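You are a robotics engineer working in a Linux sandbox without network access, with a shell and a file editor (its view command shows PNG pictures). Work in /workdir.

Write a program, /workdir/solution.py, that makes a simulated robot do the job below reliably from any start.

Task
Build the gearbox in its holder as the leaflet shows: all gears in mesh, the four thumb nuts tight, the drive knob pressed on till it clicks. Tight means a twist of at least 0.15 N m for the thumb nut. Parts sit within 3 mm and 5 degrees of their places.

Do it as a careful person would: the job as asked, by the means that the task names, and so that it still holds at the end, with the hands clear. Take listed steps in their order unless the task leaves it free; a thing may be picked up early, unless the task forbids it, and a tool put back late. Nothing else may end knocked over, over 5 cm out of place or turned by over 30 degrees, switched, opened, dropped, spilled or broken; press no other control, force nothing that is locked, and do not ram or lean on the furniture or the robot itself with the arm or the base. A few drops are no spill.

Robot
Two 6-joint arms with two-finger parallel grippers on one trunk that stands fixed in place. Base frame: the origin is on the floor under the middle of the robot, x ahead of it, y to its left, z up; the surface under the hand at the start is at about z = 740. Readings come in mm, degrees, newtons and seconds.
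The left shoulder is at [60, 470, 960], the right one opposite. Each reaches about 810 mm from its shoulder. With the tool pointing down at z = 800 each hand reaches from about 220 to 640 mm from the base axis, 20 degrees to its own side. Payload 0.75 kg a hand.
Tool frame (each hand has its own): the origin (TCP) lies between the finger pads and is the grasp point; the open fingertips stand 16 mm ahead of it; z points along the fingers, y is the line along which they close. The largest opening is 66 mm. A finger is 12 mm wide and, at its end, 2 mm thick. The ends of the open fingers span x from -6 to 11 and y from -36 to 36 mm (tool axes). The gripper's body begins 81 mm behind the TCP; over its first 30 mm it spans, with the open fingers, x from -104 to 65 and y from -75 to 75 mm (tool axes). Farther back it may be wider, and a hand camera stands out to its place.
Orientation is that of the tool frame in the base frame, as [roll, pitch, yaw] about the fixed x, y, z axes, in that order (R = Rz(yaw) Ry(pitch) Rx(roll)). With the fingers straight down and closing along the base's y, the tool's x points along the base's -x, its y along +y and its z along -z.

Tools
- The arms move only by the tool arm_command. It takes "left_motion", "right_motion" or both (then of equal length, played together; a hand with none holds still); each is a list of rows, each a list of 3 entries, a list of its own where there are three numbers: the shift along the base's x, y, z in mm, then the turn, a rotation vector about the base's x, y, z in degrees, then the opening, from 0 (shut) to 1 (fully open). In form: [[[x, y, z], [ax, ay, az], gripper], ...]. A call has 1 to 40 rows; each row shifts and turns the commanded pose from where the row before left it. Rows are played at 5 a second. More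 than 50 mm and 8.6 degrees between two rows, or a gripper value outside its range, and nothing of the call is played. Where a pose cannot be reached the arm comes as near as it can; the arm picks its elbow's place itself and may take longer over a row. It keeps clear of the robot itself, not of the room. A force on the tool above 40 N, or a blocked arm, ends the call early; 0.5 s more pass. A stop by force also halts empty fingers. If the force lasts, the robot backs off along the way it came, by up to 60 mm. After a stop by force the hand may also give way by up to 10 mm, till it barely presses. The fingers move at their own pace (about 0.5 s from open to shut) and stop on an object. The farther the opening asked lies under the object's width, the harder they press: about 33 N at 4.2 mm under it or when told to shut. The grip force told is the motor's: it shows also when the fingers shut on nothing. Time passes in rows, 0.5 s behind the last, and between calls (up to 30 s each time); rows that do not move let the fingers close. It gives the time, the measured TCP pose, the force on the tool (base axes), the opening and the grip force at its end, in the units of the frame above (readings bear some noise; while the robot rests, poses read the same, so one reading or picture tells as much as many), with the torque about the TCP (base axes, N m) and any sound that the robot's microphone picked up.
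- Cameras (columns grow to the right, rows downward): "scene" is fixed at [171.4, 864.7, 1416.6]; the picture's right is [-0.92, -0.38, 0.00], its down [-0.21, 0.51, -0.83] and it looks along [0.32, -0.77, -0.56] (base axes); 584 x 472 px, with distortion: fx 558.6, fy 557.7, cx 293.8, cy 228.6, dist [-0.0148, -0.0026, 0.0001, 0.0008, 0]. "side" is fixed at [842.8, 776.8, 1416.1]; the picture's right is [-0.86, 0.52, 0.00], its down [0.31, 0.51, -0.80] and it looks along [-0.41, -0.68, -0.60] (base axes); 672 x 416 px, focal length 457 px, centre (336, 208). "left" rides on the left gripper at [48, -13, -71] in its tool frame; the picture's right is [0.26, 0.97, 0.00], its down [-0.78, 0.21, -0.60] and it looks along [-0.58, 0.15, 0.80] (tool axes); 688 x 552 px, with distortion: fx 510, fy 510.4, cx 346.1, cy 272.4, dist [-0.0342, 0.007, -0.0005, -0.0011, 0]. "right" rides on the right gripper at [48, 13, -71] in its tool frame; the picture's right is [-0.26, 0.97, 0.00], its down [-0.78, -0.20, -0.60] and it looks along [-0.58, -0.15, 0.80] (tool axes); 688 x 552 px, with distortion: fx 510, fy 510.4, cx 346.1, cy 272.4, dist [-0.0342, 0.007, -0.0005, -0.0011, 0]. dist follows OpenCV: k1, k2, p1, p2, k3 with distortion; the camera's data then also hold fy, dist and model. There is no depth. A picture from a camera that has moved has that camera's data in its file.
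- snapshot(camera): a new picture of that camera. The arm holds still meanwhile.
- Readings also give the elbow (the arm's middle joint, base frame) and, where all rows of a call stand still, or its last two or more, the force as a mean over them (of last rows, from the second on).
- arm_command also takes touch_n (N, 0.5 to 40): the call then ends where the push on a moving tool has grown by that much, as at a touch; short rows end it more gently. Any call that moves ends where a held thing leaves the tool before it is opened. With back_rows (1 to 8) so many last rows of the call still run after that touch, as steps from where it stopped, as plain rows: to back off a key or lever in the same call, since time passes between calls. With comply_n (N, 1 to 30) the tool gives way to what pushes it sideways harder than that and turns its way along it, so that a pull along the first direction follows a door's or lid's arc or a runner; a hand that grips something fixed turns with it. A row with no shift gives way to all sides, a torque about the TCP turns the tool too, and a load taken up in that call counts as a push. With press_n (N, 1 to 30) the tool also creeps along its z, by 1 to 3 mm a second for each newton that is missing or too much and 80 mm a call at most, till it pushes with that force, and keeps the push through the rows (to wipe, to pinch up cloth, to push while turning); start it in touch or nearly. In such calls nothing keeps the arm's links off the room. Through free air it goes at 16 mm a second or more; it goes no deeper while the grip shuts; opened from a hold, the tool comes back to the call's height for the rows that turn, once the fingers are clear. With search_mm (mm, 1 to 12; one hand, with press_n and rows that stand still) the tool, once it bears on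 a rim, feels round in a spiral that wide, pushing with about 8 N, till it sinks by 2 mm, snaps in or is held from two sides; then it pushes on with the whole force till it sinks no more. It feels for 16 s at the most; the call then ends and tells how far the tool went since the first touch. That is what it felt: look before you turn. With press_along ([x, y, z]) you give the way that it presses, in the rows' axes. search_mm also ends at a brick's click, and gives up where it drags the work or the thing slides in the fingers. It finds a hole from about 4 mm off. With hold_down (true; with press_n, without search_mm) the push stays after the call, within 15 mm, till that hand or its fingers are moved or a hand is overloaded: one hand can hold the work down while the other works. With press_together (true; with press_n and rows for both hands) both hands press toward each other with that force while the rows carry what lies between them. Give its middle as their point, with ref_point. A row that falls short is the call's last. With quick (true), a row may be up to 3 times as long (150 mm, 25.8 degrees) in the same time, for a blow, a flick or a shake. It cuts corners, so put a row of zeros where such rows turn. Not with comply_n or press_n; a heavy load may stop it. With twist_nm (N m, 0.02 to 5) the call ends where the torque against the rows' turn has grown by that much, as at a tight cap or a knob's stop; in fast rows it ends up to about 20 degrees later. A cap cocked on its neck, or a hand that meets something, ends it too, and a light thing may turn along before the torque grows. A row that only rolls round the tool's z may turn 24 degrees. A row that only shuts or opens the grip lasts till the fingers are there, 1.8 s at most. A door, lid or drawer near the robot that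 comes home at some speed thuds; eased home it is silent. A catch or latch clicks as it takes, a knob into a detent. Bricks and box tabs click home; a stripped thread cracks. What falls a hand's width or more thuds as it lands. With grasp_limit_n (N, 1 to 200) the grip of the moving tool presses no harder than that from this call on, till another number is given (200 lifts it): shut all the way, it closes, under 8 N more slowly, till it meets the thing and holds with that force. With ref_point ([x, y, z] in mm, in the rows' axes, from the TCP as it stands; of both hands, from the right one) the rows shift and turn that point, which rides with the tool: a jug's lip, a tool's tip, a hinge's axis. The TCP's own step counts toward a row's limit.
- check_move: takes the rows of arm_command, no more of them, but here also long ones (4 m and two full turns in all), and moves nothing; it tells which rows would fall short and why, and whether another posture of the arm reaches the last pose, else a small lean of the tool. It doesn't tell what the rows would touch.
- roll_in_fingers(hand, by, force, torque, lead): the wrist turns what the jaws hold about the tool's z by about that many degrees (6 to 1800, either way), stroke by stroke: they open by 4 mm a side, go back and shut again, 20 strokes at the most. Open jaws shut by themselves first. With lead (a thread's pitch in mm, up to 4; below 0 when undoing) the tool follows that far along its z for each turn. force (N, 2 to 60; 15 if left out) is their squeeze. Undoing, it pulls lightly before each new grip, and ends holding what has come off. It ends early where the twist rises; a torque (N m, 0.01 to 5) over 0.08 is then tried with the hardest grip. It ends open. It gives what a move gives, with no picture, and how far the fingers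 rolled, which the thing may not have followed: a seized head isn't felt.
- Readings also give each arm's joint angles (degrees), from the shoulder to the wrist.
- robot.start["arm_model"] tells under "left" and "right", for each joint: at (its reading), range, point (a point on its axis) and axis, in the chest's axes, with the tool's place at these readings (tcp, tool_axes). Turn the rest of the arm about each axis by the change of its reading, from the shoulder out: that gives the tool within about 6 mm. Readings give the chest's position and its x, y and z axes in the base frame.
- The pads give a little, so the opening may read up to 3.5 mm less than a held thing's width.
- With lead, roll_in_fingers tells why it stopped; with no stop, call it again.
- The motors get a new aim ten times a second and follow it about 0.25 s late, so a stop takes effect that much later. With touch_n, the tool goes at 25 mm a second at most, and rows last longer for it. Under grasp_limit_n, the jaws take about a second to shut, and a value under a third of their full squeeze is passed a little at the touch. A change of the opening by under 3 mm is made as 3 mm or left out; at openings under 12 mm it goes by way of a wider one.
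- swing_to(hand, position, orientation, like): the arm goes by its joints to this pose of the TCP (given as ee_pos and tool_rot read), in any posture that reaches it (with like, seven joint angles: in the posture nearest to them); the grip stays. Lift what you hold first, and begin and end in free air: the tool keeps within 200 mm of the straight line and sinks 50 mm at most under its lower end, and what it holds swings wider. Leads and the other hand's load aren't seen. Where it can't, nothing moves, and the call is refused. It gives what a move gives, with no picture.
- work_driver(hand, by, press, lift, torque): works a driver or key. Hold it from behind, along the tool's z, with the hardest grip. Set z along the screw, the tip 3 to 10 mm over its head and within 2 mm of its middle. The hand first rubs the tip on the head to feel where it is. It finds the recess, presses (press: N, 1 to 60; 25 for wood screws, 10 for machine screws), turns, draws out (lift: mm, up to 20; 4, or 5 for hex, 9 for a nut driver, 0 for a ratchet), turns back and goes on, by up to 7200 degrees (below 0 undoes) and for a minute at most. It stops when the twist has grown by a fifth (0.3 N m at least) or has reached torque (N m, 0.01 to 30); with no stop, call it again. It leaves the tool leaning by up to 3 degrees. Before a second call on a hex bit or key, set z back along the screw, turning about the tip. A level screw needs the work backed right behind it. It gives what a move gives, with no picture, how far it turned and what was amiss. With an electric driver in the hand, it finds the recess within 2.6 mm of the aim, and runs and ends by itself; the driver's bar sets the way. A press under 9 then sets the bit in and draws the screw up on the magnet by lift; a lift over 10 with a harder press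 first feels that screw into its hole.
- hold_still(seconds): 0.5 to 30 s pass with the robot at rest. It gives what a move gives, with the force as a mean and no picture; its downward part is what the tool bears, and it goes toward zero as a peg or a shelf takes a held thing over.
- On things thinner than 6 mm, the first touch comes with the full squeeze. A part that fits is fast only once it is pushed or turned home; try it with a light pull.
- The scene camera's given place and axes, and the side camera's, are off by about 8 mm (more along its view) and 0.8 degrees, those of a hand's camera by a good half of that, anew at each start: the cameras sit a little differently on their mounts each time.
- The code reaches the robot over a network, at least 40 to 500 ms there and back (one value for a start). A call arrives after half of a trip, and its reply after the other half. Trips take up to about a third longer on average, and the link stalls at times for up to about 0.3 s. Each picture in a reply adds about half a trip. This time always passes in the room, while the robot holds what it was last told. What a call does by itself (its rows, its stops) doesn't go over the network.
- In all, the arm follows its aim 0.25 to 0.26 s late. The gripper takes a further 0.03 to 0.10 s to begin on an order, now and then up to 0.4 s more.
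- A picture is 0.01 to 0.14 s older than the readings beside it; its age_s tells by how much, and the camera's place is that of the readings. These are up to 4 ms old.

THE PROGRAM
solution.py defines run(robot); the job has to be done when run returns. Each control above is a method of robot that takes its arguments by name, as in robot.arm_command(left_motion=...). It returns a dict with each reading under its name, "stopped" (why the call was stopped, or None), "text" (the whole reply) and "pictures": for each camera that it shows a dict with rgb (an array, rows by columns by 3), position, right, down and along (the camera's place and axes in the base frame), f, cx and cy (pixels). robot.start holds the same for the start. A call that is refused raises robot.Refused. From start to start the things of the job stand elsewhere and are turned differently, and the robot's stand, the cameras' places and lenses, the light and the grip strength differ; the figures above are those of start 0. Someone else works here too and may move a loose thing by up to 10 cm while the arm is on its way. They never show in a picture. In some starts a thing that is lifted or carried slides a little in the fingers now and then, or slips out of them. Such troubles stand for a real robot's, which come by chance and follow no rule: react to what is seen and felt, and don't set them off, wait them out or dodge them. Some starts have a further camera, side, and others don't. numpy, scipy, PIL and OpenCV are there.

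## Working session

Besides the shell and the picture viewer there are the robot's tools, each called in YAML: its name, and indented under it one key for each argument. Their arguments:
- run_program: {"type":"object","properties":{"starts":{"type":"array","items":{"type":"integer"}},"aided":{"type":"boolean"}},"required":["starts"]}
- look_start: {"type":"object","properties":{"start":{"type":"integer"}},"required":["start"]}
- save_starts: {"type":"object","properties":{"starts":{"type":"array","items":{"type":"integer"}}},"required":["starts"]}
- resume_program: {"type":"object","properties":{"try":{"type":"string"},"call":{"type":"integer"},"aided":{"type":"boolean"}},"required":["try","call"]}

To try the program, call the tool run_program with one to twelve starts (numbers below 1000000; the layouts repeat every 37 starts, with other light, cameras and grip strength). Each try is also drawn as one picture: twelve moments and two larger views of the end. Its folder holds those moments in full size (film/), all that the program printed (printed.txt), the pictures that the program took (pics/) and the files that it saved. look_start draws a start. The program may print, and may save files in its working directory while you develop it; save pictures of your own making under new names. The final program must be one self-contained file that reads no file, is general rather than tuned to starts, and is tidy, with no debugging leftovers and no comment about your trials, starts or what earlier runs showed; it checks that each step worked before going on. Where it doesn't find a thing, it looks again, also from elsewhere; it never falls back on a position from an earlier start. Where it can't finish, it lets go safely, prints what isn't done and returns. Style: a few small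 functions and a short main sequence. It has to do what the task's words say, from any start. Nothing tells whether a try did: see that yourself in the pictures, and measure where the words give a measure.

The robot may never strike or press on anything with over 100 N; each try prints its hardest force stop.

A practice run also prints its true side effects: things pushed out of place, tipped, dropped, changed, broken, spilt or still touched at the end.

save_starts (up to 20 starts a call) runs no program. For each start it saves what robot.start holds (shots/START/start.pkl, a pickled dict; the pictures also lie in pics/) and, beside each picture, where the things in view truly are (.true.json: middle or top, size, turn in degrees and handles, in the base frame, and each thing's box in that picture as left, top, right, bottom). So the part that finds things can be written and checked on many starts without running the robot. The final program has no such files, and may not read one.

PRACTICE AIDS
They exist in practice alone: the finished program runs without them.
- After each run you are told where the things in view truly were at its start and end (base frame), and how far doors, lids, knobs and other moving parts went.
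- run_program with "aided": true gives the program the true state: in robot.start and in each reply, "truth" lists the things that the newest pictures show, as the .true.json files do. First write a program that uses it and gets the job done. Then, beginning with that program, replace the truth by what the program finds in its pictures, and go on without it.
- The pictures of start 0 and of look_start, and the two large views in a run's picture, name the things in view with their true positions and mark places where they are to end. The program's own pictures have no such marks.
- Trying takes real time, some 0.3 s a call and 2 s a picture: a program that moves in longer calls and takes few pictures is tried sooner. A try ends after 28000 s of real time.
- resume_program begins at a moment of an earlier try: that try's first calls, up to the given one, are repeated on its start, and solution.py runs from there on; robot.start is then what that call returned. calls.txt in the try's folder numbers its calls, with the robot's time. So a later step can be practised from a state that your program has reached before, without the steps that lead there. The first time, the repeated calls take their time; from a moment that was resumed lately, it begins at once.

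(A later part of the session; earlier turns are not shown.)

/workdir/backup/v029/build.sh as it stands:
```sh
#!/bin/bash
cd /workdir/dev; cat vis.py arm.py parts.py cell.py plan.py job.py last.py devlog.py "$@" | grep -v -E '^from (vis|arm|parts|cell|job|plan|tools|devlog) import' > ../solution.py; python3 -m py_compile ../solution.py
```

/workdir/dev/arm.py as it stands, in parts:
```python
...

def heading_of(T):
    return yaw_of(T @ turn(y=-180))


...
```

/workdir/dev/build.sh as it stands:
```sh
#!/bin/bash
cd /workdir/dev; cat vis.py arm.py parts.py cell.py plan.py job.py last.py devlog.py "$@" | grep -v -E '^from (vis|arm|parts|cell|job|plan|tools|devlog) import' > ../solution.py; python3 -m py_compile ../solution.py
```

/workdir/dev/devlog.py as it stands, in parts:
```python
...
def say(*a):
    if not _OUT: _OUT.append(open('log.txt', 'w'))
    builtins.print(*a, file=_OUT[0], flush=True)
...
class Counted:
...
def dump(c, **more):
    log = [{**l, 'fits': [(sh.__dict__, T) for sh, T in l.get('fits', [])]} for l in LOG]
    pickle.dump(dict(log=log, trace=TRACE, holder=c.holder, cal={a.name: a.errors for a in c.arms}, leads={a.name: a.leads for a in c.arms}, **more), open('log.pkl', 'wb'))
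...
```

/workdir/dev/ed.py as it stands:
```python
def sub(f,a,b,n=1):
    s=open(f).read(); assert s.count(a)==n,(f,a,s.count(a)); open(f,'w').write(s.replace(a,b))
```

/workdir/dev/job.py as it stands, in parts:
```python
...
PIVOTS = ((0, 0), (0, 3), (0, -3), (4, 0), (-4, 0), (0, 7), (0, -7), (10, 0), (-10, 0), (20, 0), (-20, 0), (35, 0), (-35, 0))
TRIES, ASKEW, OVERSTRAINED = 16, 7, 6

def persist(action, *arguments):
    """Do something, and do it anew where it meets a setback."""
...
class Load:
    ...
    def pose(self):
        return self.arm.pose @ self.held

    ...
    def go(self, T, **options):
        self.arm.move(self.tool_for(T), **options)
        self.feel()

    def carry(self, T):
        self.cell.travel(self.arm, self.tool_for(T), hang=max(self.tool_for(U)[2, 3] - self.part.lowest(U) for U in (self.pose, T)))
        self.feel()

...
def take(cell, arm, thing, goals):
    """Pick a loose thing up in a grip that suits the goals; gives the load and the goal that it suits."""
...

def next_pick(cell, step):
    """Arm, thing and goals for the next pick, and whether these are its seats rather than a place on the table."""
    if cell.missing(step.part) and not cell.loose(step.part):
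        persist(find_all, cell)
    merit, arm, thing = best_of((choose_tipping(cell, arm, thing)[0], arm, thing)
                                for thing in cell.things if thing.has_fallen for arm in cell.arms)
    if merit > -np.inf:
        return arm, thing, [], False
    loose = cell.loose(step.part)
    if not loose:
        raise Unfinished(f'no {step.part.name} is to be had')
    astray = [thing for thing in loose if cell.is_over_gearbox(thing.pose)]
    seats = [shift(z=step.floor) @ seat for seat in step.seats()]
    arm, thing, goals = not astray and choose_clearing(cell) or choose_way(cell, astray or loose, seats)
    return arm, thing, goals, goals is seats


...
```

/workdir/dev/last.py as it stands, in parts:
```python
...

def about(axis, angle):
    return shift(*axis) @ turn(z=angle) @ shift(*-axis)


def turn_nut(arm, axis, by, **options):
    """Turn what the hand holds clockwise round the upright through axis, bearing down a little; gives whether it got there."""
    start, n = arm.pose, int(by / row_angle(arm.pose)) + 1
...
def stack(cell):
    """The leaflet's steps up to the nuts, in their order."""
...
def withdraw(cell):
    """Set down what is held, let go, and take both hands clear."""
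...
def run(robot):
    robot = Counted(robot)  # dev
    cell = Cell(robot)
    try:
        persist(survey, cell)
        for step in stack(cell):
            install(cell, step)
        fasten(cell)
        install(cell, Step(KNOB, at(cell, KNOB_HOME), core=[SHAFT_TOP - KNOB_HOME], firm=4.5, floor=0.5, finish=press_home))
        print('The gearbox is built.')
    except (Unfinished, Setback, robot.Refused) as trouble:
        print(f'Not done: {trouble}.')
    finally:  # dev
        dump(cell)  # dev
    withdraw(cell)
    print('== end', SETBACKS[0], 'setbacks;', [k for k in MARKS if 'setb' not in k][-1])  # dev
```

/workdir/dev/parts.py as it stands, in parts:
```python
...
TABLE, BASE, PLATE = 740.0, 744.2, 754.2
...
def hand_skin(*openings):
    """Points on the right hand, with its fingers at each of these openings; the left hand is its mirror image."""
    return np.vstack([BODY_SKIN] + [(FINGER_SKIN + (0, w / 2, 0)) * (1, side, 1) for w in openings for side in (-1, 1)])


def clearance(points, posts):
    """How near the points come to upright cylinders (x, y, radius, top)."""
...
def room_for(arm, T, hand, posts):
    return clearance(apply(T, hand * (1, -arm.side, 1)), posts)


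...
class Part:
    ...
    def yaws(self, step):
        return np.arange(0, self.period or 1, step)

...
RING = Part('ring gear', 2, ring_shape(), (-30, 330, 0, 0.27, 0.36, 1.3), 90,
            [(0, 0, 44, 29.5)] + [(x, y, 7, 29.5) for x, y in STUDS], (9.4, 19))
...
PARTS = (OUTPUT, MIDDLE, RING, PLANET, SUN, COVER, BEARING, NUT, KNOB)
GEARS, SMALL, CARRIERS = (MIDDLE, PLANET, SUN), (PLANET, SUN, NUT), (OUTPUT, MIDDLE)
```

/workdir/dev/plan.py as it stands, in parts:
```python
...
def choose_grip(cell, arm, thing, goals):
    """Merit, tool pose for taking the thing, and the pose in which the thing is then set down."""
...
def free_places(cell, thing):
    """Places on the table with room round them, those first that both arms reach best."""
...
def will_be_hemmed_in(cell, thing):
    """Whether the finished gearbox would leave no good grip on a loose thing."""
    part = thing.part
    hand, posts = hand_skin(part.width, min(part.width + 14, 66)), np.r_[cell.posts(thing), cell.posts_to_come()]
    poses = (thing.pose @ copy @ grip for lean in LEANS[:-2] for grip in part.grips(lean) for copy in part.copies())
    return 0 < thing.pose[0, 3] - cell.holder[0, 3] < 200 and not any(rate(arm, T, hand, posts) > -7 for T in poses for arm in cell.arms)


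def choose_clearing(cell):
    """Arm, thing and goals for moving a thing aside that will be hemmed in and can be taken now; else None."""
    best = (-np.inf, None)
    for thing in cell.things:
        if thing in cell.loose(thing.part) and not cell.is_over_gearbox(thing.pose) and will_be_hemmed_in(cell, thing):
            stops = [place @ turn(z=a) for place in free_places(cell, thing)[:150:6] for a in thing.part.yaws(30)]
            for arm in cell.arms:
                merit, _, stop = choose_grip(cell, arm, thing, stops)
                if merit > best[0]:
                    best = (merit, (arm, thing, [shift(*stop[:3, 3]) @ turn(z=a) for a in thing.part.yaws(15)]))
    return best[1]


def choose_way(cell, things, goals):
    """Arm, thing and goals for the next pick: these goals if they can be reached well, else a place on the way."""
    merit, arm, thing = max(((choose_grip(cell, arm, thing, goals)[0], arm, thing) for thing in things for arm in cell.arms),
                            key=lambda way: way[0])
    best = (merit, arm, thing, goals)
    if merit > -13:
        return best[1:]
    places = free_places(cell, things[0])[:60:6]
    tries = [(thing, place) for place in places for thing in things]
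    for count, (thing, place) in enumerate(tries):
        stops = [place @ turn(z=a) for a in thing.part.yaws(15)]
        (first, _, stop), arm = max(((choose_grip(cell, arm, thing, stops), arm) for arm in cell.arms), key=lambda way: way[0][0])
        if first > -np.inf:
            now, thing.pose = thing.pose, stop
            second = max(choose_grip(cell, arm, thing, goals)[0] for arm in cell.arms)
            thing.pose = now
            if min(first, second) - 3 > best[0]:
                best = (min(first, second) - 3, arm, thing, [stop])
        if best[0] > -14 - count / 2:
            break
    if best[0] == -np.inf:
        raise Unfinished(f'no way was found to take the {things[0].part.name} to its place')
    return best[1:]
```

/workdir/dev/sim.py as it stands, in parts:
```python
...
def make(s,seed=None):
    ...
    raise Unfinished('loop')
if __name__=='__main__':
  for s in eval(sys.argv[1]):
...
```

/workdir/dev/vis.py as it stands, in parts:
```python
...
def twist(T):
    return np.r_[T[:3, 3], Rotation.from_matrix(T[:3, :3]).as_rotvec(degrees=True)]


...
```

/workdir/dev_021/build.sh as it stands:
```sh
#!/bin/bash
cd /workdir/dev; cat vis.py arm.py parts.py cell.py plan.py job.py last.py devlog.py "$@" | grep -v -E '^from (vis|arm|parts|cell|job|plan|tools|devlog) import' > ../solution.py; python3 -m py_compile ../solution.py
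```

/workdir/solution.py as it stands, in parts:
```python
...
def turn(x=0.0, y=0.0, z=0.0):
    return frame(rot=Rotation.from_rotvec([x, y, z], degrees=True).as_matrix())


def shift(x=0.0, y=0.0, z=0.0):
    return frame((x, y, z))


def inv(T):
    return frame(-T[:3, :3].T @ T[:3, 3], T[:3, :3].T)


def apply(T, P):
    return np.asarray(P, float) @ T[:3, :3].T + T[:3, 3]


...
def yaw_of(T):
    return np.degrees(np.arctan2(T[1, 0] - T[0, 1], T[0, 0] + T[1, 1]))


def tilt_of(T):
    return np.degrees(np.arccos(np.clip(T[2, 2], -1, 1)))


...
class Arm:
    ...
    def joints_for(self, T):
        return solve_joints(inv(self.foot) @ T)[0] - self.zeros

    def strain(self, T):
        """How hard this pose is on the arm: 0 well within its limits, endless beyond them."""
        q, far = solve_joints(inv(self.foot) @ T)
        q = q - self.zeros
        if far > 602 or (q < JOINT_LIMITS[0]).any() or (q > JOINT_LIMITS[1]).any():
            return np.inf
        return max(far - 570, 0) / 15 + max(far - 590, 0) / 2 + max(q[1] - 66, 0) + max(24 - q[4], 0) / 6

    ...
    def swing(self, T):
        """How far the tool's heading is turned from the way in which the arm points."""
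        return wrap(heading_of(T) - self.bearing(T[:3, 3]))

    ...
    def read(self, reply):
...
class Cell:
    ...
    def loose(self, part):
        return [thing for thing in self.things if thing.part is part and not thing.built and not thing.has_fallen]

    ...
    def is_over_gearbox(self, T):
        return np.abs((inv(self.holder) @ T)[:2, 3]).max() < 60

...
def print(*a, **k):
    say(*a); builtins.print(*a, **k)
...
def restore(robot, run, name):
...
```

```bash
cd /workdir/dev; cp ../backup/v029/parts.py ../backup/v029/plan.py .; cat > e_.py <<'EOF'
from ed import sub
sub('plan.py', """def choose_clearing(cell):
    \"\"\"Arm, thing and goals for moving a thing aside that will be hemmed in and can be taken now; else None.\"\"\"
    best = (-np.inf, None)
    for thing in cell.things:
        if thing in cell.loose(thing.part) and not cell.is_over_gearbox(thing.pose) and will_be_hemmed_in(cell, thing):
            stops = [place @ turn(z=a) for place in free_places(cell, thing)[:150:6] for a in thing.part.yaws(30)]
            for arm in cell.arms:
                merit, _, stop = choose_grip(cell, arm, thing, stops)
                if merit > best[0]:
                    best = (merit, (arm, thing, [shift(*stop[:3, 3]) @ turn(z=a) for a in thing.part.yaws(15)]))
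    return best[1]
""", """def hemmed_in(cell):
    \"\"\"The loose things that have to be moved aside before the gearbox grows.\"\"\"
    return [thing for part in PARTS for thing in cell.loose(part) if not cell.is_over_gearbox(thing.pose) and will_be_hemmed_in(cell, thing)]


def choose_clearing(cell, things):
    \"\"\"Arm, thing and goals for moving one of these things aside, or None if none can be gripped.\"\"\"
    best = (-np.inf, None)
    for thing, arm in product(things, cell.arms):
        stops = [place @ turn(z=a) for place in free_places(cell, thing)[:150:6] for a in thing.part.yaws(30)]
        merit, _, stop = choose_grip(cell, arm, thing, stops)
        if merit > best[0]:
            best = (merit, (arm, thing, [shift(*stop[:3, 3]) @ turn(z=a) for a in thing.part.yaws(15)]))
    return best[1]


def choose_raking(cell, thing):
    \"\"\"Arm, ring, poses of the ring round a small thing, and the shift that draws that out from behind the gearbox; or None.\"\"\"
    best, posts = (-np.inf, None), cell.posts(thing)
    for arm, ring, aside in product(cell.arms, cell.loose(RING), (120, 100)):
        place = thing.pose[:2, 3] + (0, 15 * arm.side)
        stroke = cell.holder[1, 3] + aside * arm.side - place[1]
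        goals = [T for T in (shift(*place, TABLE + 7) @ turn(z=a) for a in RING.yaws(10))
                 if all(clearance(apply(shift(y=y) @ T, RING.shape.points), posts) > 3 for y in np.linspace(0, stroke, 10))]
        merit = choose_grip(cell, arm, ring, goals)[0] if goals and stroke * arm.side > 30 else -np.inf
        if merit > best[0]:
            best = (merit, (arm, ring, goals, shift(y=stroke)))
    return best[1]
""")
sub('job.py', "not astray and choose_clearing(cell) or", "not astray and choose_clearing(cell, hemmed_in(cell)) or")
EOF
python3 e_.py; ./build.sh; cat > h5.py <<'EOF'
exec(open('../solution.py').read())
c=restore(None,'029_start73','survey')
for t in hemmed_in(c):
    print(t.part.name,t.pose[:3,3],choose_clearing(c,[t]))
    r=choose_raking(c,t)
    if r:
        a,ring,goals,st=r
        m,pick,goal=choose_grip(c,a,ring,goals); place=goal@inv(ring.pose)@pick
        print(a.name,ring.pose[:2,3],len(goals),st[:3,3],m,180-tilt_of(place),a.swing(place),a.joints_for(place),place[:3,3],yaw_of(goal))
        for f in np.linspace(0,1,6):
            T=shift(y=f*st[1,3])@place; print(a.strain(T),room_for(a,T,hand_skin(9.4),c.posts(ring)))
EOF
time python3 h5.py
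```

```text
planet gear [643.51  32.34 739.92] None
left [606.14 318.95] 3 [  0.   118.02   0.  ] -14.468349199929122 40.0 7.873313437586177 [-34.41  64.4   44.76  12.48  32.78 -13.17] [654.77  85.45 783.89] 80.0
0.6943184287214611 3.764242608637118
0.0 -1.7097796758081778
0.0 4.981612222898391
0.3064619355058582 20.0
0.713338049707802 20.0
1.045344501233237 20.0
real	0m6.253s
user	0m6.250s
sys	0m0.068s
```

```bash
cd /workdir/dev; cat > e_.py <<'EOF'
from ed import sub
s=open('plan.py').read()
a=s.index('def choose_clearing'); b=s.index('def choose_way')
s=s[:a]+'''def choose_clearing(cell, things):
    """Merit, and arm, thing and goals, for moving one of these things aside."""
    best = (-np.inf, None)
    for thing, arm in product(things, cell.arms):
        stops = [place @ turn(z=a) for place in free_places(cell, thing)[:150:6] for a in thing.part.yaws(30)]
        merit, _, stop = choose_grip(cell, arm, thing, stops)
        if merit > best[0]:
            best = (merit, (arm, thing, [shift(*stop[:3, 3]) @ turn(z=a) for a in thing.part.yaws(15)]))
    return best


def raking_path(arm, T):
    """Poses from T on along the arc that the arm's waist makes toward its own side."""
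    return [about(arm.shoulder, arm.side * angle) @ T for angle in range(8)]


def choose_raking(cell, thing):
    """Arm, ring and the ring's pose round a small thing, such that the ring can draw it out of its corner; or None."""
    best, posts = (-np.inf, None), cell.posts(thing)
    for arm, ring, yaw in product(cell.arms, cell.loose(RING), RING.yaws(10)):
        place = apply(about(arm.shoulder, 1.1 * arm.side), thing.pose[:3, 3])
        goal = shift(*place[:2], TABLE + 7) @ turn(z=yaw)
        if all(clearance(apply(T, RING.shape.points), posts) > 3 for T in raking_path(arm, goal)):
            merit, pick, goal = choose_grip(cell, arm, ring, [goal])
            if merit > best[0] and all(room_for(arm, T @ inv(ring.pose) @ pick, hand_skin(RING.width), posts) > 2 for T in raking_path(arm, goal)):
                best = (merit, (arm, ring, goal))
    return best[1]


'''+s[b:]
open('plan.py','w').write(s)
sub('job.py', "choose_clearing(cell, hemmed_in(cell)) or", "choose_clearing(cell, hemmed_in(cell))[1] or")
sub('last.py', """def about(axis, angle):
    return shift(*axis) @ turn(z=angle) @ shift(*-axis)


""", "")
sub('arm.py', """def heading_of(T):""", """def about(axis, angle):
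    \"\"\"A turn round the upright through this point.\"\"\"
    return shift(*axis) @ turn(z=angle) @ shift(*-axis)


def heading_of(T):""")
sub('job.py', """def next_pick(cell, step):""", """def rake(cell, thing, arm, ring, goal):
    \"\"\"Lower a ring round a small thing, draw that along the table with it, and put the ring away.\"\"\"
    try:
        load, goal = take(cell, arm, ring, [goal])
        load.carry(shift(z=24) @ goal)
        load.go(goal, speed=4)
        say('  raking', twist(inv(goal) @ load.pose), 'F %.1f' % arm.push)  # dev
        load.go(raking_path(arm, goal)[-1], speed=6)
        thing.pose = about(arm.shoulder, 6.4 * arm.side) @ thing.pose
    except Setback as trouble:
        print(f'{ring.part.name}: {trouble}')
    persist(put_away, cell)
    for moved in (ring, thing):
        persist(seek, cell, arm, moved)


def clear_corners(cell):
    \"\"\"While a ring is to hand, use it to rake out the small things that can hardly be gripped where they stand.\"\"\"
    for thing in hemmed_in(cell) if cell.loose(RING) else ():
        way = thing.part in SMALL and choose_clearing(cell, [thing])[0] < CRAMPED and choose_raking(cell, thing)
        if way:
            rake(cell, thing, *way)


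def next_pick(cell, step):""")
sub('job.py', "TRIES, ASKEW, OVERSTRAINED = 16, 7, 6", "TRIES, ASKEW, OVERSTRAINED, CRAMPED = 16, 7, 6, -36")
sub('last.py', """        for step in stack(cell):
            install""", """        for step in stack(cell):
            clear_corners(cell)
            install""")
EOF
python3 e_.py; ./build.sh; cat > h5.py <<'EOF'
import sys
sys.argv=['x']
src=open('sim.py').read().split("if __name__")[0]; exec(src)
def rep(c,name):
  for t in hemmed_in(c):
    m0=choose_clearing(c,[t])[0]
    r=t.part in SMALL and choose_raking(c,t)
    txt=''
    if r:
        a,ring,goal=r
        m,pick,goal=choose_grip(c,a,ring,[goal]); place=goal@inv(ring.pose)@pick
        txt=f'{a.name} {m:.1f} lean {180-tilt_of(place):.0f} sw {a.swing(place):.0f} '+str([round(float(room_for(a,T,hand_skin(9.4),c.posts(ring))),1) for T in raking_path(a,place)])
        t0=t.pose; t.pose=about(a.shoulder,6.4*a.side)@t.pose; txt+=f' -> {t.pose[:2,3]} {choose_clearing(c,[t])[0]:.1f}'; t.pose=t0
    print(name,t.part.name,t.pose[:2,3],'%.1f'%m0,txt,flush=True)
rep(restore(None,'029_start73','survey'),'73')
for s in (3,15,16,28,31,36,18): rep(make(s),s)
EOF
time python3 h5.py; grep -h -B0 -E '^  merit -(2[5-9]|[3-9][0-9])' -A1 ../runs/02[459]_start*/log.txt | grep -v '^--' | paste - - | cut -c1-120
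```

```text
73 planet gear [643.51  32.34] -inf left -15.2 lean 40 sw 8 [5.7, 9.0, 11.8, 14.7, 19.4, 20.0, 20.0, 20.0] -> [688.65 100.12] -13.6
3 thumb nut [634.  37.] -14.5 left -11.5 lean 40 sw 18 [20.0, 20.0, 20.0, 20.0, 20.0, 20.0, 20.0, 20.0] -> [678.68 103.69] -11.5
3 thumb nut [583.  30.] -16.8 
15 middle carrier [629.   2.] -16.9 
16 thumb nut [642.  86.] -18.8 left -8.0 lean 35 sw -6 [13.5, 13.5, 13.5, 14.2, 13.5, 13.5, 13.5, 12.0] -> [681.17 153.28] -8.1
28 thumb nut [580.  41.] -17.8 left -6.7 lean 30 sw 0 [13.4, 14.5, 15.7, 16.1, 20.0, 20.0, 20.0, 20.0] -> [624.57 101.65] -6.7
31 planet gear [654.  50.] -25.1 left -13.8 lean 45 sw -4 [9.9, 13.1, 7.0, 4.6, 3.6, 3.9, 3.3, 2.3] -> [697.1  118.84] -15.7
36 planet gear [642.  38.] -33.1 left -12.6 lean 40 sw 7 [6.9, 9.5, 12.2, 14.9, 19.9, 20.0, 20.0, 20.0] -> [686.52 105.58] -12.8
18 thumb nut [606.  35.] -11.6 left -7.6 lean 35 sw 9 [16.2, 20.0, 20.0, 20.0, 20.0, 20.0, 20.0, 20.0] -> [651.07  98.58] -7.5
real	1m4.579s
user	1m3.102s
sys	0m1.612s
```

```bash
cd /workdir/dev; grep -E '^  merit -(2[2-9]|[3-9][0-9])' ../runs/0[12]*_start*/log.txt | cut -c1-120 | head -20; sed -i 's/CRAMPED = 16, 7, 6, -36/CRAMPED = 16, 7, 6, -28/' job.py; cat > exp21.py <<'EOF'


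def run(robot):
    robot = Counted(robot); cell = restore(robot, '029_start73', 'survey')
    try:
        clear_corners(cell)
        say('== raked', [t.pose[:2, 3] for t in hemmed_in(cell)], [t.pose[:2, 3] for t in cell.things])
    except (Unfinished, Setback) as e:
        print('Not done', e)
    finally:
        dump(cell)
    withdraw(cell)
EOF
./build.sh exp21.py
```

```text
(no output)
```

resume_program:
  try: "029_start73"
  call: 91

```text
start 73: the program ran to its end; ended at 207 s after 27 calls; force stops 0; side effects: none; picture: runs/032_start73/film.png
truly, at the start (base frame, mm): output carrier middle [352.0, 346.0, 763.0], turned -119.0 degrees; middle carrier middle [472.0, 308.0, 764.0], turned -80.0 degrees; sun gear middle [448.0, 166.0, 766.0], turned 78.0 degrees; ring gear middle [498.0, 471.0, 755.0], turned 73.0 degrees; planet gear middle [332.0, 181.0, 750.0], turned -167.0 degrees; planet gear middle [641.0, -45.0, 750.0], turned -112.0 degrees; planet gear middle [315.0, 91.0, 750.0], turned 28.0 degrees; ring gear middle [602.0, 324.0, 755.0], turned 61.0 degrees; planet gear middle [512.0, -372.0, 750.0], turned 151.0 degrees; planet gear middle [642.0, 38.0, 750.0], turned 137.0 degrees; planet gear middle [393.0, -89.0, 750.0], turned -125.0 degrees; gearbox cover middle [629.0, -198.0, 753.0], turned -159.0 degrees; ball bearing middle [496.0, -260.0, 759.0], turned -59.0 degrees; thumb nut middle [431.0, -216.0, 747.0], turned -103.0 degrees; thumb nut middle [555.0, -104.0, 747.0], turned 152.0 degrees; thumb nut middle [473.0, -180.0, 747.0], turned -73.0 degrees
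truly, at the end (base frame, mm): output carrier middle [352.0, 346.0, 763.0], turned -119.0 degrees; middle carrier middle [472.0, 308.0, 764.0], turned -80.0 degrees; sun gear middle [448.0, 166.0, 766.0], turned 78.0 degrees; ring gear middle [498.0, 471.0, 755.0], turned 73.0 degrees; planet gear middle [332.0, 181.0, 750.0], turned -167.0 degrees; planet gear middle [641.0, -45.0, 750.0], turned -112.0 degrees; planet gear middle [315.0, 91.0, 750.0], turned 28.0 degrees; ring gear middle [571.0, 289.0, 755.0], turned 56.0 degrees; planet gear middle [512.0, -372.0, 750.0], turned 151.0 degrees; planet gear middle [683.0, 100.0, 750.0], turned 147.0 degrees; planet gear middle [393.0, -89.0, 750.0], turned -125.0 degrees; gearbox cover middle [629.0, -198.0, 753.0], turned -159.0 degrees; ball bearing middle [496.0, -260.0, 759.0], turned -59.0 degrees; thumb nut middle [431.0, -216.0, 747.0], turned -103.0 degrees; thumb nut middle [555.0, -104.0, 747.0], turned 152.0 degrees; thumb nut middle [473.0, -180.0, 747.0], turned -73.0 degrees
```

```bash
cd /workdir/dev; cat ../runs/032_start73/log.txt | cut -c1-150 | grep -v '   move' | head -30; cat vis.py; grep -n '# dev' vis.py arm.py parts.py cell.py plan.py job.py last.py | grep -v -E ':\s+(say|LOG|mark|budget|inject)' ; python3 -c "import pyflakes" ; cat mock.py | head -70
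```

```text
  [pic 0 call 93 t 158]
  see ring gear [-0.03 -0.14 -0.24  0.01 -0.    0.03] share 0.92 seen 1.00
  merit -15.2
  grip left lean 40 swing -33 [606.25 318.85 739.9 ] tilt 0
   line [ 0.61 -0.76] [-0.18 -0.26  0.13] h 7.0 F 4.7
  at pick [-0.16  0.19 -0.72  0.05  0.11  0.45] F 3.7
  [pic 1 call 100 t 170]
  in hand [-0.24  0.56 -0.08  0.16  0.02 -5.37] share 0.77 7 width 8.5
  raking [ 0.3   1.03 -1.91  0.39 -0.16 -0.08] F 2.2
  [pic 2 call 105 t 182]
  in hand [-0.16 -0.03 -0.18 -0.02  0.13 -0.45] share 0.75 7 width 8.5
   sink 4.5 [-0.26  0.69  6.74  0.12 -0.1  -0.08] F 1.8 g
   sink 4.5 [-1.02  0.47  2.43  0.08  0.28  0.13] F 3.0 g
   sink 2.9 [-1.41  0.39  0.12  0.01  0.33  0.02] F 4.5 g
  [pic 3 call 114 t 197]
  found ring gear 0.94 [574.88 284.22 739.74] tilt 0
  [pic 4 call 116 t 200]
  found planet gear 0.77 [684.72  95.14 739.62] tilt 0
== raked [array([684.72,  95.14])] [array([356.56, 342.26]), array([475.99, 304.14]), array([502.55, 466.79]), array([642.74, -50.87]), array([394.92,
from contextlib import suppress
from itertools import product

import cv2
import numpy as np
from scipy.spatial import ConvexHull
from scipy.spatial.transform import Rotation


def frame(pos=(0, 0, 0), rot=None):
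    T = np.eye(4)
    T[:3, 3] = pos
    if rot is not None:
        T[:3, :3] = rot
    return T


def turn(x=0.0, y=0.0, z=0.0):
    return frame(rot=Rotation.from_rotvec([x, y, z], degrees=True).as_matrix())


def shift(x=0.0, y=0.0, z=0.0):
    return frame((x, y, z))


def inv(T):
    return frame(-T[:3, :3].T @ T[:3, 3], T[:3, :3].T)


def apply(T, P):
    return np.asarray(P, float) @ T[:3, :3].T + T[:3, 3]


def twist(T):
    return np.r_[T[:3, 3], Rotation.from_matrix(T[:3, :3]).as_rotvec(degrees=True)]


def untwist(v):
    return shift(*v[:3]) @ turn(*v[3:])


def yaw_of(T):
    return np.degrees(np.arctan2(T[1, 0] - T[0, 1], T[0, 0] + T[1, 1]))


def tilt_of(T):
    return np.degrees(np.arccos(np.clip(T[2, 2], -1, 1)))


def top_of(T):
    """The heading toward which a pose is tilted."""
    return np.degrees(np.arctan2(T[1, 2], T[0, 2]))


def upright(T):
    return shift(*T[:3, 3]) @ turn(z=yaw_of(T))


def wrap(angle, period=360):
    return (angle + period / 2) % period - period / 2


class Shape:
    """Edges that a part shows, and the solids that hide what lies behind it."""

    def __init__(self):
        self.points, self.tangents = np.zeros((0, 3)), np.zeros((0, 3))
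        self.walls, self.tubes, self.hulls = np.zeros((0, 4)), [], []

    def edge(self, P, T):
        self.points, self.tangents = np.r_[self.points, P], np.r_[self.tangents, T]

    def circle(self, r, z, x=0.0, y=0.0, n=40):
        a = np.arange(n) * 2 * np.pi / n
        self.edge(np.c_[x + r * np.cos(a), y + r * np.sin(a), np.full(n, z)], np.c_[-np.sin(a), np.cos(a), 0 * a])

    def line(self, p, q, n):
        p, q = np.array(p, float), np.array(q, float)
        self.edge(p + np.outer((np.arange(n) + 0.5) / n, q - p), np.tile((q - p) / np.linalg.norm(q - p), (n, 1)))

    def wall(self, r, z0, z1, x=0.0, y=0.0, n=6):
        z = z0 + (np.arange(n) + 0.5) / n * (z1 - z0)
        self.walls = np.r_[self.walls, np.c_[np.full(n, x), np.full(n, y), z, np.full(n, r)]]

    def tube(self, r, z0, z1, x=0.0, y=0.0, bore=0.0):
        self.tubes.append((x, y, r, bore, z0, z1))

    def drum(self, r, z0, z1, x=0.0, y=0.0, bore=0.0, n=32):
        self.circle(r, z1, x, y, n)
        self.circle(r, z0, x, y, n)
        self.wall(r, z0, z1, x, y, n // 6)
        self.tube(r, z0, z1, x, y, bore)
        if bore:
            self.circle(bore, z1, x, y, n * 2 // 3)

    def pin(self, z0, z1, x=0.0, y=0.0):
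        """A steel pin with a chamfered top."""
        self.drum(3.9, z0, z1 - 1.4, x, y, n=12)
        self.wall(3.9, z0, z1 - 1.4, x, y, 8)
        self.circle(2.65, z1, x, y, 12)
        self.tube(2.65, z1 - 1.6, z1, x, y)

    def gear(self, height):
        """Twelve teeth with pointed ends, one of them along x."""
        self.tube(9.5, 0, height)
        lo, hi = 1.4, height - 1.4
        for k in range(12):
            T = turn(z=30 * k)
            self.hull(apply(T, [(r, s * w, z) for r, w in ((9, 1.6), (11.8, 1.6), (13.6, 0.55)) for s in (-1, 1) for z in (lo, hi)]))
            for s in (-1, 1):
                self.line(*apply(T, [(13.6, 0.55 * s, lo), (13.6, 0.55 * s, hi)]), 3)
                self.line(*apply(T, [(10, 0.95 * s, height), (12, 0.95 * s, height)]), 2)
                for z in (lo, hi):
                    self.line(*apply(T, [(11.8, 1.6 * s, z), (13.6, 0.55 * s, z)]), 1)
                    self.line(*apply(T, [(10, 1.6 * s, z), (11.8, 1.6 * s, z)]), 1)

    def hull(self, corners):
        self.hulls.append(np.unique(ConvexHull(corners).equations.round(6), axis=0))

    def box(self, hx, hy, z0, z1, x=0.0, y=0.0):
        self.hull([(x + i * hx, y + j * hy, z) for i in (-1, 1) for j in (-1, 1) for z in (z0, z1)])

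    def add(self, other, z):
        """Take in another shape of round parts, raised by z."""
        self.edge(other.points + (0, 0, z), other.tangents)
        self.walls = np.r_[self.walls, other.walls + (0, 0, z, 0)]
        self.tubes += [(*tube[:4], tube[4] + z, tube[5] + z) for tube in other.tubes]

    def samples(self, eye):
        """Points and tangents of the edges, with the outlines of round walls, that the eye does not see end on."""
        d = eye[:2] - self.walls[:, :2]
        a, b = np.arctan2(d[:, 1], d[:, 0]), np.arccos(np.minimum(self.walls[:, 3] / np.hypot(*d.T), 1))
        sides = [self.walls[:, :3] + self.walls[:, 3:] * np.c_[np.cos(c), np.sin(c), 0 * c] for c in (a + b, a - b)]
        P, tangent = np.vstack([self.points] + sides), np.r_[self.tangents, np.tile([0, 0, 1.0], (2 * len(d), 1))]
        across = np.abs(((P - eye) * tangent).sum(1)) < 0.98 * np.linalg.norm(P - eye, axis=1)
        return P[across], tangent[across]

    def hides(self, P, eye):
        """Which points lie behind this shape's solids; all in the shape's own frame."""
        D = eye - P
        span = np.linalg.norm(D, axis=1)
        D = D / span[:, None] + 1e-9
        hidden = np.zeros(len(P), bool)
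        for x, y, r, bore, z0, z1 in self.tubes:
            t = (np.array([[z0 + 0.05], [z1 - 0.05]]) - P[:, 2]) / D[:, 2]
            lo, hi = np.maximum(t.min(0), 0), np.minimum(t.max(0), span)
            a, off = (D[:, :2] ** 2).sum(1), P[:, :2] - (x, y)
            mid = -(off * D[:, :2]).sum(1) / a
            miss = (off ** 2).sum(1) - mid ** 2 * a
            inside = []
            for radius in (r - 0.05, bore + 0.05):
                half = np.sqrt(np.maximum(radius ** 2 - miss, 0) / a)
                inside.append(np.maximum(np.minimum(hi, mid + half) - np.maximum(lo, mid - half), 0))
            hidden |= inside[0] - inside[1] > 0.2
        for planes in self.hulls:
            rate, gap = D @ planes[:, :3].T, P @ planes[:, :3].T + planes[:, 3] + 0.05
            t = -gap / rate
            lo = np.maximum(np.where(rate < 0, t, -1e9).max(1), 0)
            hidden |= np.minimum(np.where(rate > 0, t, 1e9).min(1), span) - lo > 0.2
        return hidden


class Picture:
    """One camera picture; poses handed to it are in the camera's frame."""

    def __init__(self, data):
        self.rgb = np.ascontiguousarray(data['rgb'])
        self.focal = np.array([data['f'], data.get('fy', data['f'])])
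        self.centre = np.array([data['cx'], data['cy']])
        self.dist = np.array(data.get('dist', np.zeros(5)), float)
        self.size = np.array(self.rgb.shape[1::-1])
        self.smooth = cv2.GaussianBlur(self.rgb.astype(np.float32), (0, 0), 0.7)
        self._slopes = None

    def project(self, P):
        x, y = (P[:, :2] / np.maximum(P[:, 2:], 1.0)).T
        k1, k2, p1, p2, _ = self.dist
        r2 = np.minimum(x * x + y * y, 2.0)
        k = 1 + k1 * r2 + k2 * r2 * r2
        return self.centre + self.focal * np.c_[x * k + 2 * p1 * x * y + p2 * (r2 + 2 * x * x),
                                                y * k + 2 * p2 * x * y + p1 * (r2 + 2 * y * y)]

    def rays(self, uv):
        K = np.array([[self.focal[0], 0, self.centre[0]], [0, self.focal[1], self.centre[1]], [0, 0, 1]])
        flat = cv2.undistortPoints(np.array(uv, float).reshape(-1, 1, 2), K, self.dist).reshape(-1, 2)
        return np.c_[flat, np.ones(len(flat))]

    def colours(self, uv):
        uv = uv.astype(np.float32)
        flat = uv.reshape(len(uv), -1, 2)
        out = cv2.remap(self.smooth, flat[..., 0], flat[..., 1], cv2.INTER_LINEAR, borderMode=cv2.BORDER_REPLICATE)
        return out.reshape(uv.shape[:-1] + (3,))

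    def outline(self, shape, T, others=()):
        """Index, point, pixel and picture normal of each edge sample that is in plain view."""
        eye = inv(T)[:3, 3]
        P, tangent = shape.samples(eye)
        C = apply(T, P)
        uv = self.project(C)
        along = self.project(apply(T, P + 0.1 * tangent)) - uv
        length = np.linalg.norm(along, axis=1)
        seen = (C[:, 2] > 20) & (uv > 4).all(1) & (uv < self.size - 5).all(1)
        seen[seen] = ~shape.hides(P[seen], eye)
        for other, U in others:
            seen[seen] = ~other.hides(apply(inv(U), C[seen]), inv(U)[:3, 3])
        return np.flatnonzero(seen), P[seen], uv[seen], along[seen, ::-1] * (1, -1) / length[seen, None]

    def find_edges(self, uv, normal, reach):
        """Offset along each normal to the likeliest colour step, and that step's strength."""
        s = np.arange(-np.ceil(reach) - 1, np.ceil(reach) + 1.1, 0.5)
        line = uv[:, None] + s[:, None] * normal[:, None]
        side = normal[:, None, ::-1] * (1, -1)
        profile = sum(self.colours(line + k * side) for k in (-1.2, 0, 1.2)) / 3
        step = np.linalg.norm(profile[:, 2:] - profile[:, :-2], axis=2)
        light = np.sqrt(profile[:, 2:-2].mean(2) + 25) / 10
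        peak = (step[:, 1:-1] >= step[:, 2:]) & (step[:, 1:-1] > step[:, :-2])
        merit = peak * np.sqrt(step[:, 1:-1] / light) * np.exp(-0.5 * (s[2:-2] / (0.7 * reach)) ** 2)
        best, rows = merit.argmax(1), np.arange(len(uv))
        a, b, c = (step[rows, best + k] for k in range(3))
        offset = s[best + 2] + 0.25 * (a - c) / np.minimum(a - 2 * b + c, -1e-6)
        found = merit[rows, best] > 0
        return offset * found, b * found / light[rows, best]

    def slopes(self):
        """Half-size maps of how strongly the colour changes in each of eight directions."""
        if self._slopes is None:
            small = np.sqrt(cv2.pyrDown(self.smooth) + 10)
            gx, gy = (cv2.Sobel(small, cv2.CV_32F, *d, scale=0.125) for d in ((1, 0), (0, 1)))
            maps = [np.linalg.norm(gx * np.cos(a) + gy * np.sin(a), axis=2) for a in np.arange(8) * np.pi / 8]
            sharp = [np.minimum(np.maximum(maps[i] - maps[(i + 4) % 8], 0), 0.7) for i in range(8)]
            self._slopes = [cv2.GaussianBlur(cv2.dilate(m, np.ones((3, 3))), (0, 0), 1.0).astype(np.float32) for m in sharp]
        return self._slopes

    def search(self, shape, guesses, reach, others=()):
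        """The guesses, each swung about the camera to where its outline matches best; best first."""
        k = int(reach // 2) + 1
        maps = [np.pad(m, k) for m in self.slopes()]
        found = []
        for T in guesses:
            _, P, uv, normal = self.outline(shape, T, others)
            if len(uv) < 12:
                continue
            pick = slice(None, None, 1 + len(uv) // 250)
            bins = np.round(np.arctan2(normal[pick, 1], normal[pick, 0]) * 8 / np.pi).astype(int) % 8
            score = sum(maps[b][v:v + 2 * k + 1, u:u + 2 * k + 1] for b, (u, v) in zip(bins, (uv[pick] / 2).round().astype(int)))
            move = 2.0 * (np.array(np.unravel_index(score.argmax(), score.shape))[::-1] - k)
            a, b = (r / np.linalg.norm(r) for r in self.rays([uv.mean(0), uv.mean(0) + move]))
            found.append((score.max() / len(bins), turn(*np.degrees(np.cross(a, b))) @ T))
        return sorted(found, key=lambda f: -f[0])

    def fit(self, shape, T, spread, others=(), reaches=(6, 4, 3, 2, 2), prior=None, about=np.eye(4)):
        """Pose whose edges lie on the picture's, held near the prior by spread (mm, degrees) in a frame on the shape.

        Also gives the share of the visible edge that was matched, and the pose's information matrix."""
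        prior = T if prior is None else prior
        hold = np.array([twist(inv(about) @ untwist(e) @ about) for e in 0.01 * np.eye(6)]) * 100 / spread
        hold = hold @ hold.T
        share, info = 0.0, hold
        for reach in reaches:
            _, P, uv, normal = self.outline(shape, T, others)
            if len(P) < 12:
                return T, 0.0, hold
            offset, strength = self.find_edges(uv, normal, reach)
            goal = uv + offset[:, None] * normal
            trust = np.clip((strength - 1.5) / 5, 0, 1)
            for _ in range(3):
                C = apply(T, P)
                miss = ((goal - self.project(C)) * normal).sum(1)
                g = normal * self.focal / C[:, 2:]
                g = np.c_[g, -(g * C[:, :2]).sum(1) / C[:, 2]] @ T[:3, :3]
                J = np.c_[g, np.radians(np.cross(P, g))]
                w = trust / (1 + (miss / (0.2 * reach + 0.1)) ** 2)
                info = J.T @ (J * w[:, None]) + hold
                T = T @ untwist(np.linalg.solve(info, J.T @ (w * miss) + hold @ twist(inv(T) @ prior)))
            share = float(np.mean((np.abs(miss) < 1.0) & (strength > 2.5)))
        return T, share, info
cell.py:124:        self.finds = finds  # dev
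job.py:372:        else:  # dev
last.py:222:    robot = Counted(robot)  # dev
last.py:234:    finally:  # dev
last.py:235:        dump(cell)  # dev
last.py:237:    print('== end', SETBACKS[0], 'setbacks;', [k for k in MARKS if 'setb' not in k][-1])  # dev
import sys
exec(open('../solution.py').read())
import os; os.chdir('/tmp')
class Fake:
    class Refused(Exception): pass
    def __init__(s):
        s.start=pickle.load(open('/workdir/shots/%s/start.pkl'%sys.argv[2],'rb')); s.r=dict(s.start); s.t=0; s.A={n:Arm(s,n) for n in('left','right')}
        s.cmd={n:a.command for n,a in s.A.items()}
    def follow(s,n):
        a=s.A[n]; aim=solve_joints(inv(shift(*a.shoulder))@s.cmd[n])[0]
        for _ in range(2):
            mid=aim-(a.aim_for(a.q,np.zeros(6))-a.q); band=a.aim_for(a.q,np.ones(6))-a.at_ease(); a.q=np.clip(a.q,mid-band,mid+band)
        T=a.motor_pose(a.q); q=a.q*a.signs
        s.r.update({n+'_ee_pos':T[:3,3].tolist(),n+'_tool_rot':Rotation.from_matrix(T[:3,:3]).as_euler('xyz',degrees=True).tolist(),n+'_joint angles':[q[0],q[1],0,*q[2:]]})
    def out(s): s.t+=.7; return {**s.r,'time':s.t,'stopped':None,'text':'time'}
    def swing_to(s,hand,position,orientation,like):
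        s.cmd[hand]=frame(position,Rotation.from_euler('xyz',orientation,degrees=True).as_matrix()); s.follow(hand); return s.out()
    def arm_command(s,left_motion=None,right_motion=None,**o):
        n='left' if left_motion else 'right'; rows=left_motion or right_motion; assert len(rows)<=40
        for p,r,g in rows:
            assert np.linalg.norm(p)<=50*(1+2*o.get('quick',0)) and np.linalg.norm(r)<=8.6*(1+2*o.get('quick',0))
            s.cmd[n]=frame(s.cmd[n][:3,3]+np.round(p,1),(turn(*np.round(r,2))@s.cmd[n])[:3,:3]); s.follow(n); s.t+=.2; s.r[n+'_width']=max(g*66,WIDTH[0])
        return s.out()
    def snapshot(s,camera):
        a=s.A[camera]; C=a.motor_pose(a.q)@a.given_mount
        return {'pictures':{camera:{**s.start['pictures'][camera],'position':C[:3,3],'right':C[:3,0],'down':C[:3,1],'along':C[:3,2]}}}
WIDTH=[22]
_take=take
def take(cell,arm,thing,goals):
    WIDTH[0]=thing.part.width; return _take(cell,arm,thing,goals)
Picture.fit=lambda s,shape,T,*a,**k:(T,.9,np.eye(6))
View.match=lambda s,shape,G,*a:(G[0],.9,1)
_r=restore
def restore(robot,run,name):
    c=_r(robot,run,name)
    for a in c.arms: a.read(robot.start); a.aim=a.at_ease(); a.anchored=False; a.side=1 if a.name=='left' else -1
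    return c
_s=Arm.sink
def sink(s,depth,toward=None,push=0):
    if push: s.heard.append('snap'); return False
    if np.random.rand()<.15: return False
    return _s(s,depth,toward,push)
Arm.sink=sink
twist_felt=lambda arm: .3*(np.random.rand()<.3)
_t=turn_nut
turn_nut=lambda *a,**k: _t(*a,**k) or True
def survey(c):
    d=restore(c.arms[0].robot,sys.argv[1],'survey'); c.__dict__.update(d.__dict__)
run(Fake())Traceback (most recent call last):
  File "<string>", line 1, in <module>
    import pyflakes
ModuleNotFoundError: No module named 'pyflakes'
```

```bash
cd /workdir/dev; cat t5.py; python3 t5.py 2>&1 | tail -30 | cut -c1-200; grep -h -E 'turned 20|== tight' ../runs/029_start41/log.txt | sed -E 's/.*(z [0-9.]+).*(felt [-0-9.]+).*/\2/; s/== (tight [-0-9 ]+):.*/| \1\n/' | tr '\n' ' ' | sed 's/felt //g' | fold -w 220
```

```text
import sys,re
for run in sys.argv[1:]:
    L=open(f'/workdir/runs/{run}/log.txt').read().split('== down')
    if len(L)<2: continue
    print(run); cur=''
    for l in L[1].split('\n'):
        if 'strokes' in l: p=l.split(); cur=f'  {p[1][0]} lean {p[4]} {p[5]}:'; f=[]
        elif 'turned' in l: cur+=' %d'%round(100*float(re.search(r'felt (\S+)',l)[1]))
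        elif 'nut at' in l: cur+=' <%.1f>'%float(l.split()[2])
        elif '!!' in l and 'left the' in l: cur+=' LEFT'
        elif l.startswith('== tight'): print(cur)
0.06 -0.04 0.01 0.03 -0.01 -0.04 -0.04 0.02 -0.00 -0.03 0.02 -0.00 0.03 -0.05 -0.02 0.04 0.10 0.14 0.24 0.16 0.18 0.12 0.31 | tight 1 -1  -0.02 0.02 -0.11 0.00 0.02 0.02 -0.03 -0.03 0.00 0.05 0.06 0.03 0.00 0.05 0.15 0.1
7 0.20 0.11 0.30 | tight -1 1  0.03 0.00 -0.07 0.05 0.03 0.02 -0.02 -0.03 0.06 0.01 0.06 -0.03 -0.04 0.01 0.02 0.04 0.01 0.02 0.15 0.21 0.17 0.18 | tight -1 -1  -0.01 -0.05 -0.01 0.02 -0.04 -0.01 -0.03 0.02 0.01 -0.06 0.
01 -0.02 -0.03 -0.09 0.03 0.01 -0.02 0.02 0.20 0.15 0.13 0.16 0.15 0.20 | tight 1 1  0.18 0.14 0.35 0.10 0.10 0.15 | tight 1 -1  0.34 0.08 0.20 | tight -1 1  0.15 0.21 0.19 0.11 0.40 | tight -1 -1  0.11 0.29 0.21 0.01 0.
16 | tight 1 1  
```

View /workdir/runs/029_start41/film.png

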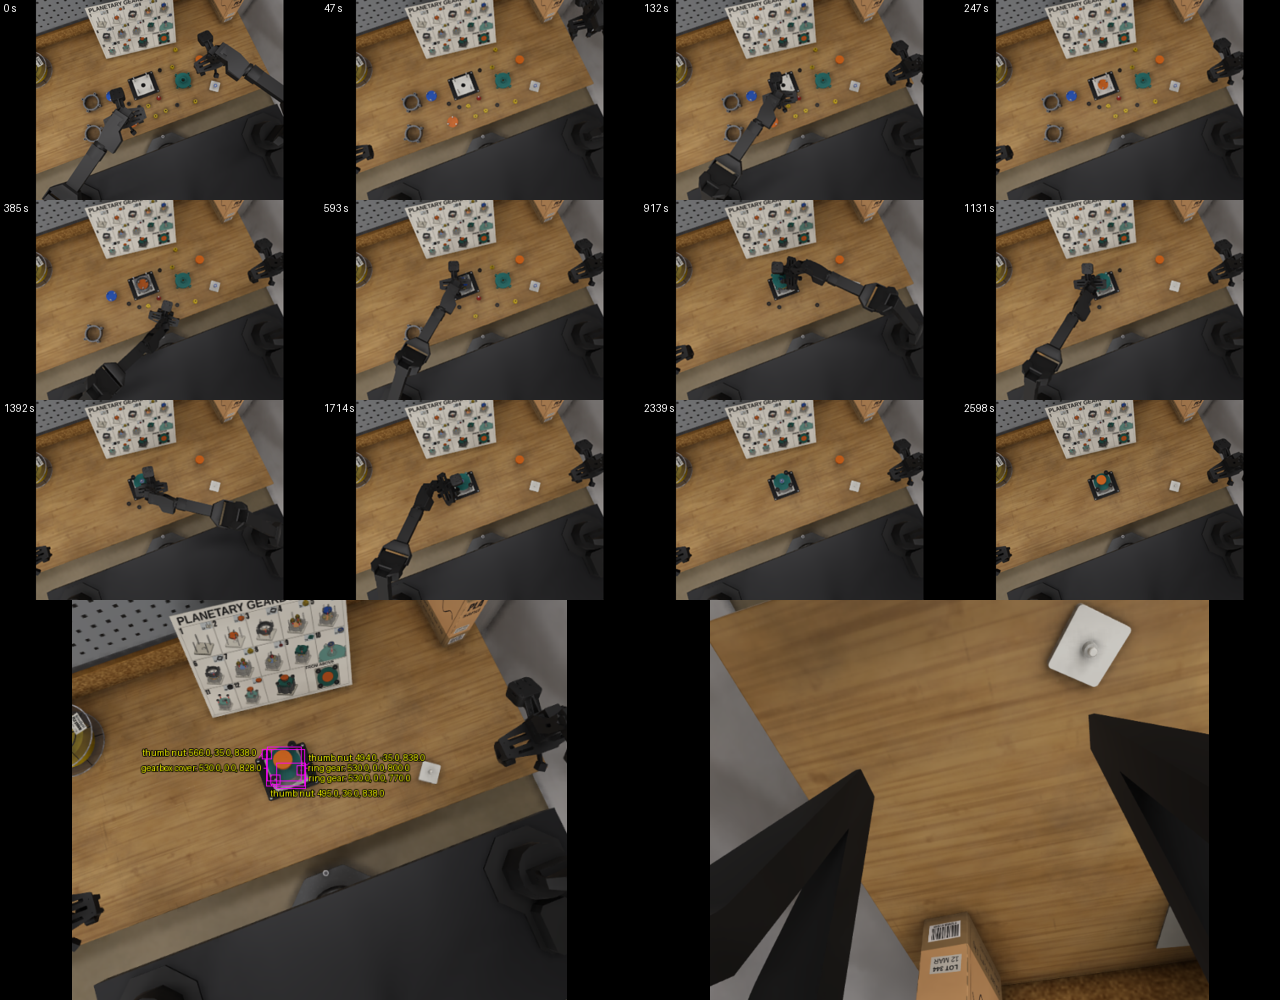

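```bash
cd /workdir/dev; python3 t5.py $(cd ../runs; ls -d 029_start*) | sed -E 's/<[0-9.]+>/|/g' | awk '{ if (NF==1) print; else { s=$1 $3 ":"; for(i=(NF-8>5?NF-8:5);i<=NF;i++) s=s " " $i; printf "%s  ;", s; n++; if(n%4==0) print "" } }' | cut -c1-230; grep -n -i -E 'tight|torque' ../runs/029_start41/printed.txt | head -3; ls ../runs/029_start41
```

```text
029_start39
l0: 1 5 1 7 11 8 25 31 |  ;l0: 3 1 9 6 14 22 28 19 |  ;l0: -2 6 3 13 16 27 16 29 |  ;l0: 1 4 4 1 5 17 30 22 |  ;
l0: | 20 24 39 |  ;l0: | 16 29 14 32 |  ;l0: 14 1 2 16 LEFT -9 18 21 |  ;l0: | 23 31 |  ;
029_start41
r35: 4 10 14 24 16 18 12 31 |  ;l30: 3 0 5 15 17 20 11 30 |  ;r30: 2 4 1 2 15 21 17 18 |  ;l35: -2 2 20 15 13 16 15 20 |  ;
r35: | 18 14 35 10 10 15 |  ;l30: | 34 8 20 |  ;r30: | 15 21 19 11 40 |  ;l35: | 11 29 21 LEFT 1 16 |  ;
029_start43
l30: 2 0 -2 1 0 15 29 28 |  ;r35: 6 10 3 3 7 16 22 25 |  ;l40: 1 11 20 13 26 3 13 33 |  ;r30: -5 -3 3 9 16 25 5 33 |  ;
l30: | 33 2 18 28 |  ;r35: | 23 12 20 35 |  ;l40: | 7 11 33 0 16 27 |  ;r30: | 28 12 13 33 |  ;
029_start44
l0: | 25 17 27 |  ;l0: 3 7 5 9 12 18 28 21 |  ;l0: 3 0 4 1 10 26 26 24 |  ;l0: 4 3 -3 5 20 25 12 27 |  ;
l0: | 22 14 34 |  ;l0: | 34 16 26 |  ;l0: | 21 25 15 |  ;l0: | 15 32 20 |  ;
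029_start49
l0: 2 1 2 11 19 31 13 26 |  ;l35: -6 1 9 10 4 19 38 26 |  ;l30: 5 12 26 12 19 7 19 31 |  ;l25: -3 0 9 17 14 26 13 21 |  ;
l0: | 17 30 7 22 |  ;l35: | 25 8 10 18 21 |  ;l30: | 21 21 30 |  ;l25: | 25 14 12 22 |  ;
029_start51
l0: 2 -1 0 6 8 23 23 31 |  ;l35: 3 -2 9 7 14 11 23 29 |  ;l25: 1 -3 1 -2 -1 1 20 31 |  ;l25: 0 2 0 -1 1 17 31 22 |  ;
l0: | 34 18 25 |  ;l35: | 31 11 21 |  ;l25: | 25 28 11 34 |  ;l25: | 24 27 10 21 |  ;
029_start55
l0: | 31 16 24 |  ;l30: -3 4 10 7 20 27 6 27 |  ;l25: 0 1 8 8 28 12 27 28 |  ;l25: -2 1 3 3 5 22 18 28 |  ;
l0: | 29 13 29 21 |  ;l30: | 20 22 20 |  ;l25: | 21 26 7 20 |  ;l25: | 30 11 14 29 |  ;
029_start58
r30: -4 -3 -4 -5 8 19 27 25 |  ;l0: 13 15 11 34 41 | 31 40 |  ;r20: 2 0 0 -4 4 11 31 33 |  ;l30: 1 2 0 -5 0 20 29 34 |  ;
r30: | 28 9 26 35 |  ;l0: | 35 27 |  ;r20: | 17 32 25 |  ;l30: | 20 38 |  ;
029_start64
l0: -2 -3 -2 2 12 28 20 26 |  ;l0: 5 9 9 6 12 15 27 33 |  ;l0: 3 1 -2 2 19 10 31 15 |  ;l0: 2 0 5 5 10 21 28 18 |  ;
l0: | 20 18 23 11 20 |  ;l0: 14 29 -6 LEFT 0 7 24 20 |  ;l0: | 27 12 20 28 |  ;l0: | 20 20 29 18 |  ;
029_start65
l35: -2 7 -2 16 13 22 18 15 |  ;l0: 3 9 7 13 13 22 22 25 |  ;l25: 1 2 3 4 15 32 10 20 |  ;l25: 1 2 2 2 1 15 33 15 |  ;
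l35: | 23 27 10 26 |  ;l0: | 10 36 21 |  ;l25: | 17 32 -3 23 |  ;l25: | 30 21 |  ;
029_start72
l0: 2 -1 3 6 14 17 30 27 |  ;l35: 5 7 8 4 15 17 15 28 |  ;l20: 4 5 4 2 5 10 34 29 |  ;l20: 6 1 -2 -3 2 11 34 36 |  ;
l0: | 19 29 40 |  ;l35: | 36 7 29 |  ;l20: | 14 25 21 |  ;l20: | 32 11 28 |  ;
calls.txt
film
film.png
log.pkl
log.txt
marks.pkl
pics
printed.txt
solution.py
```

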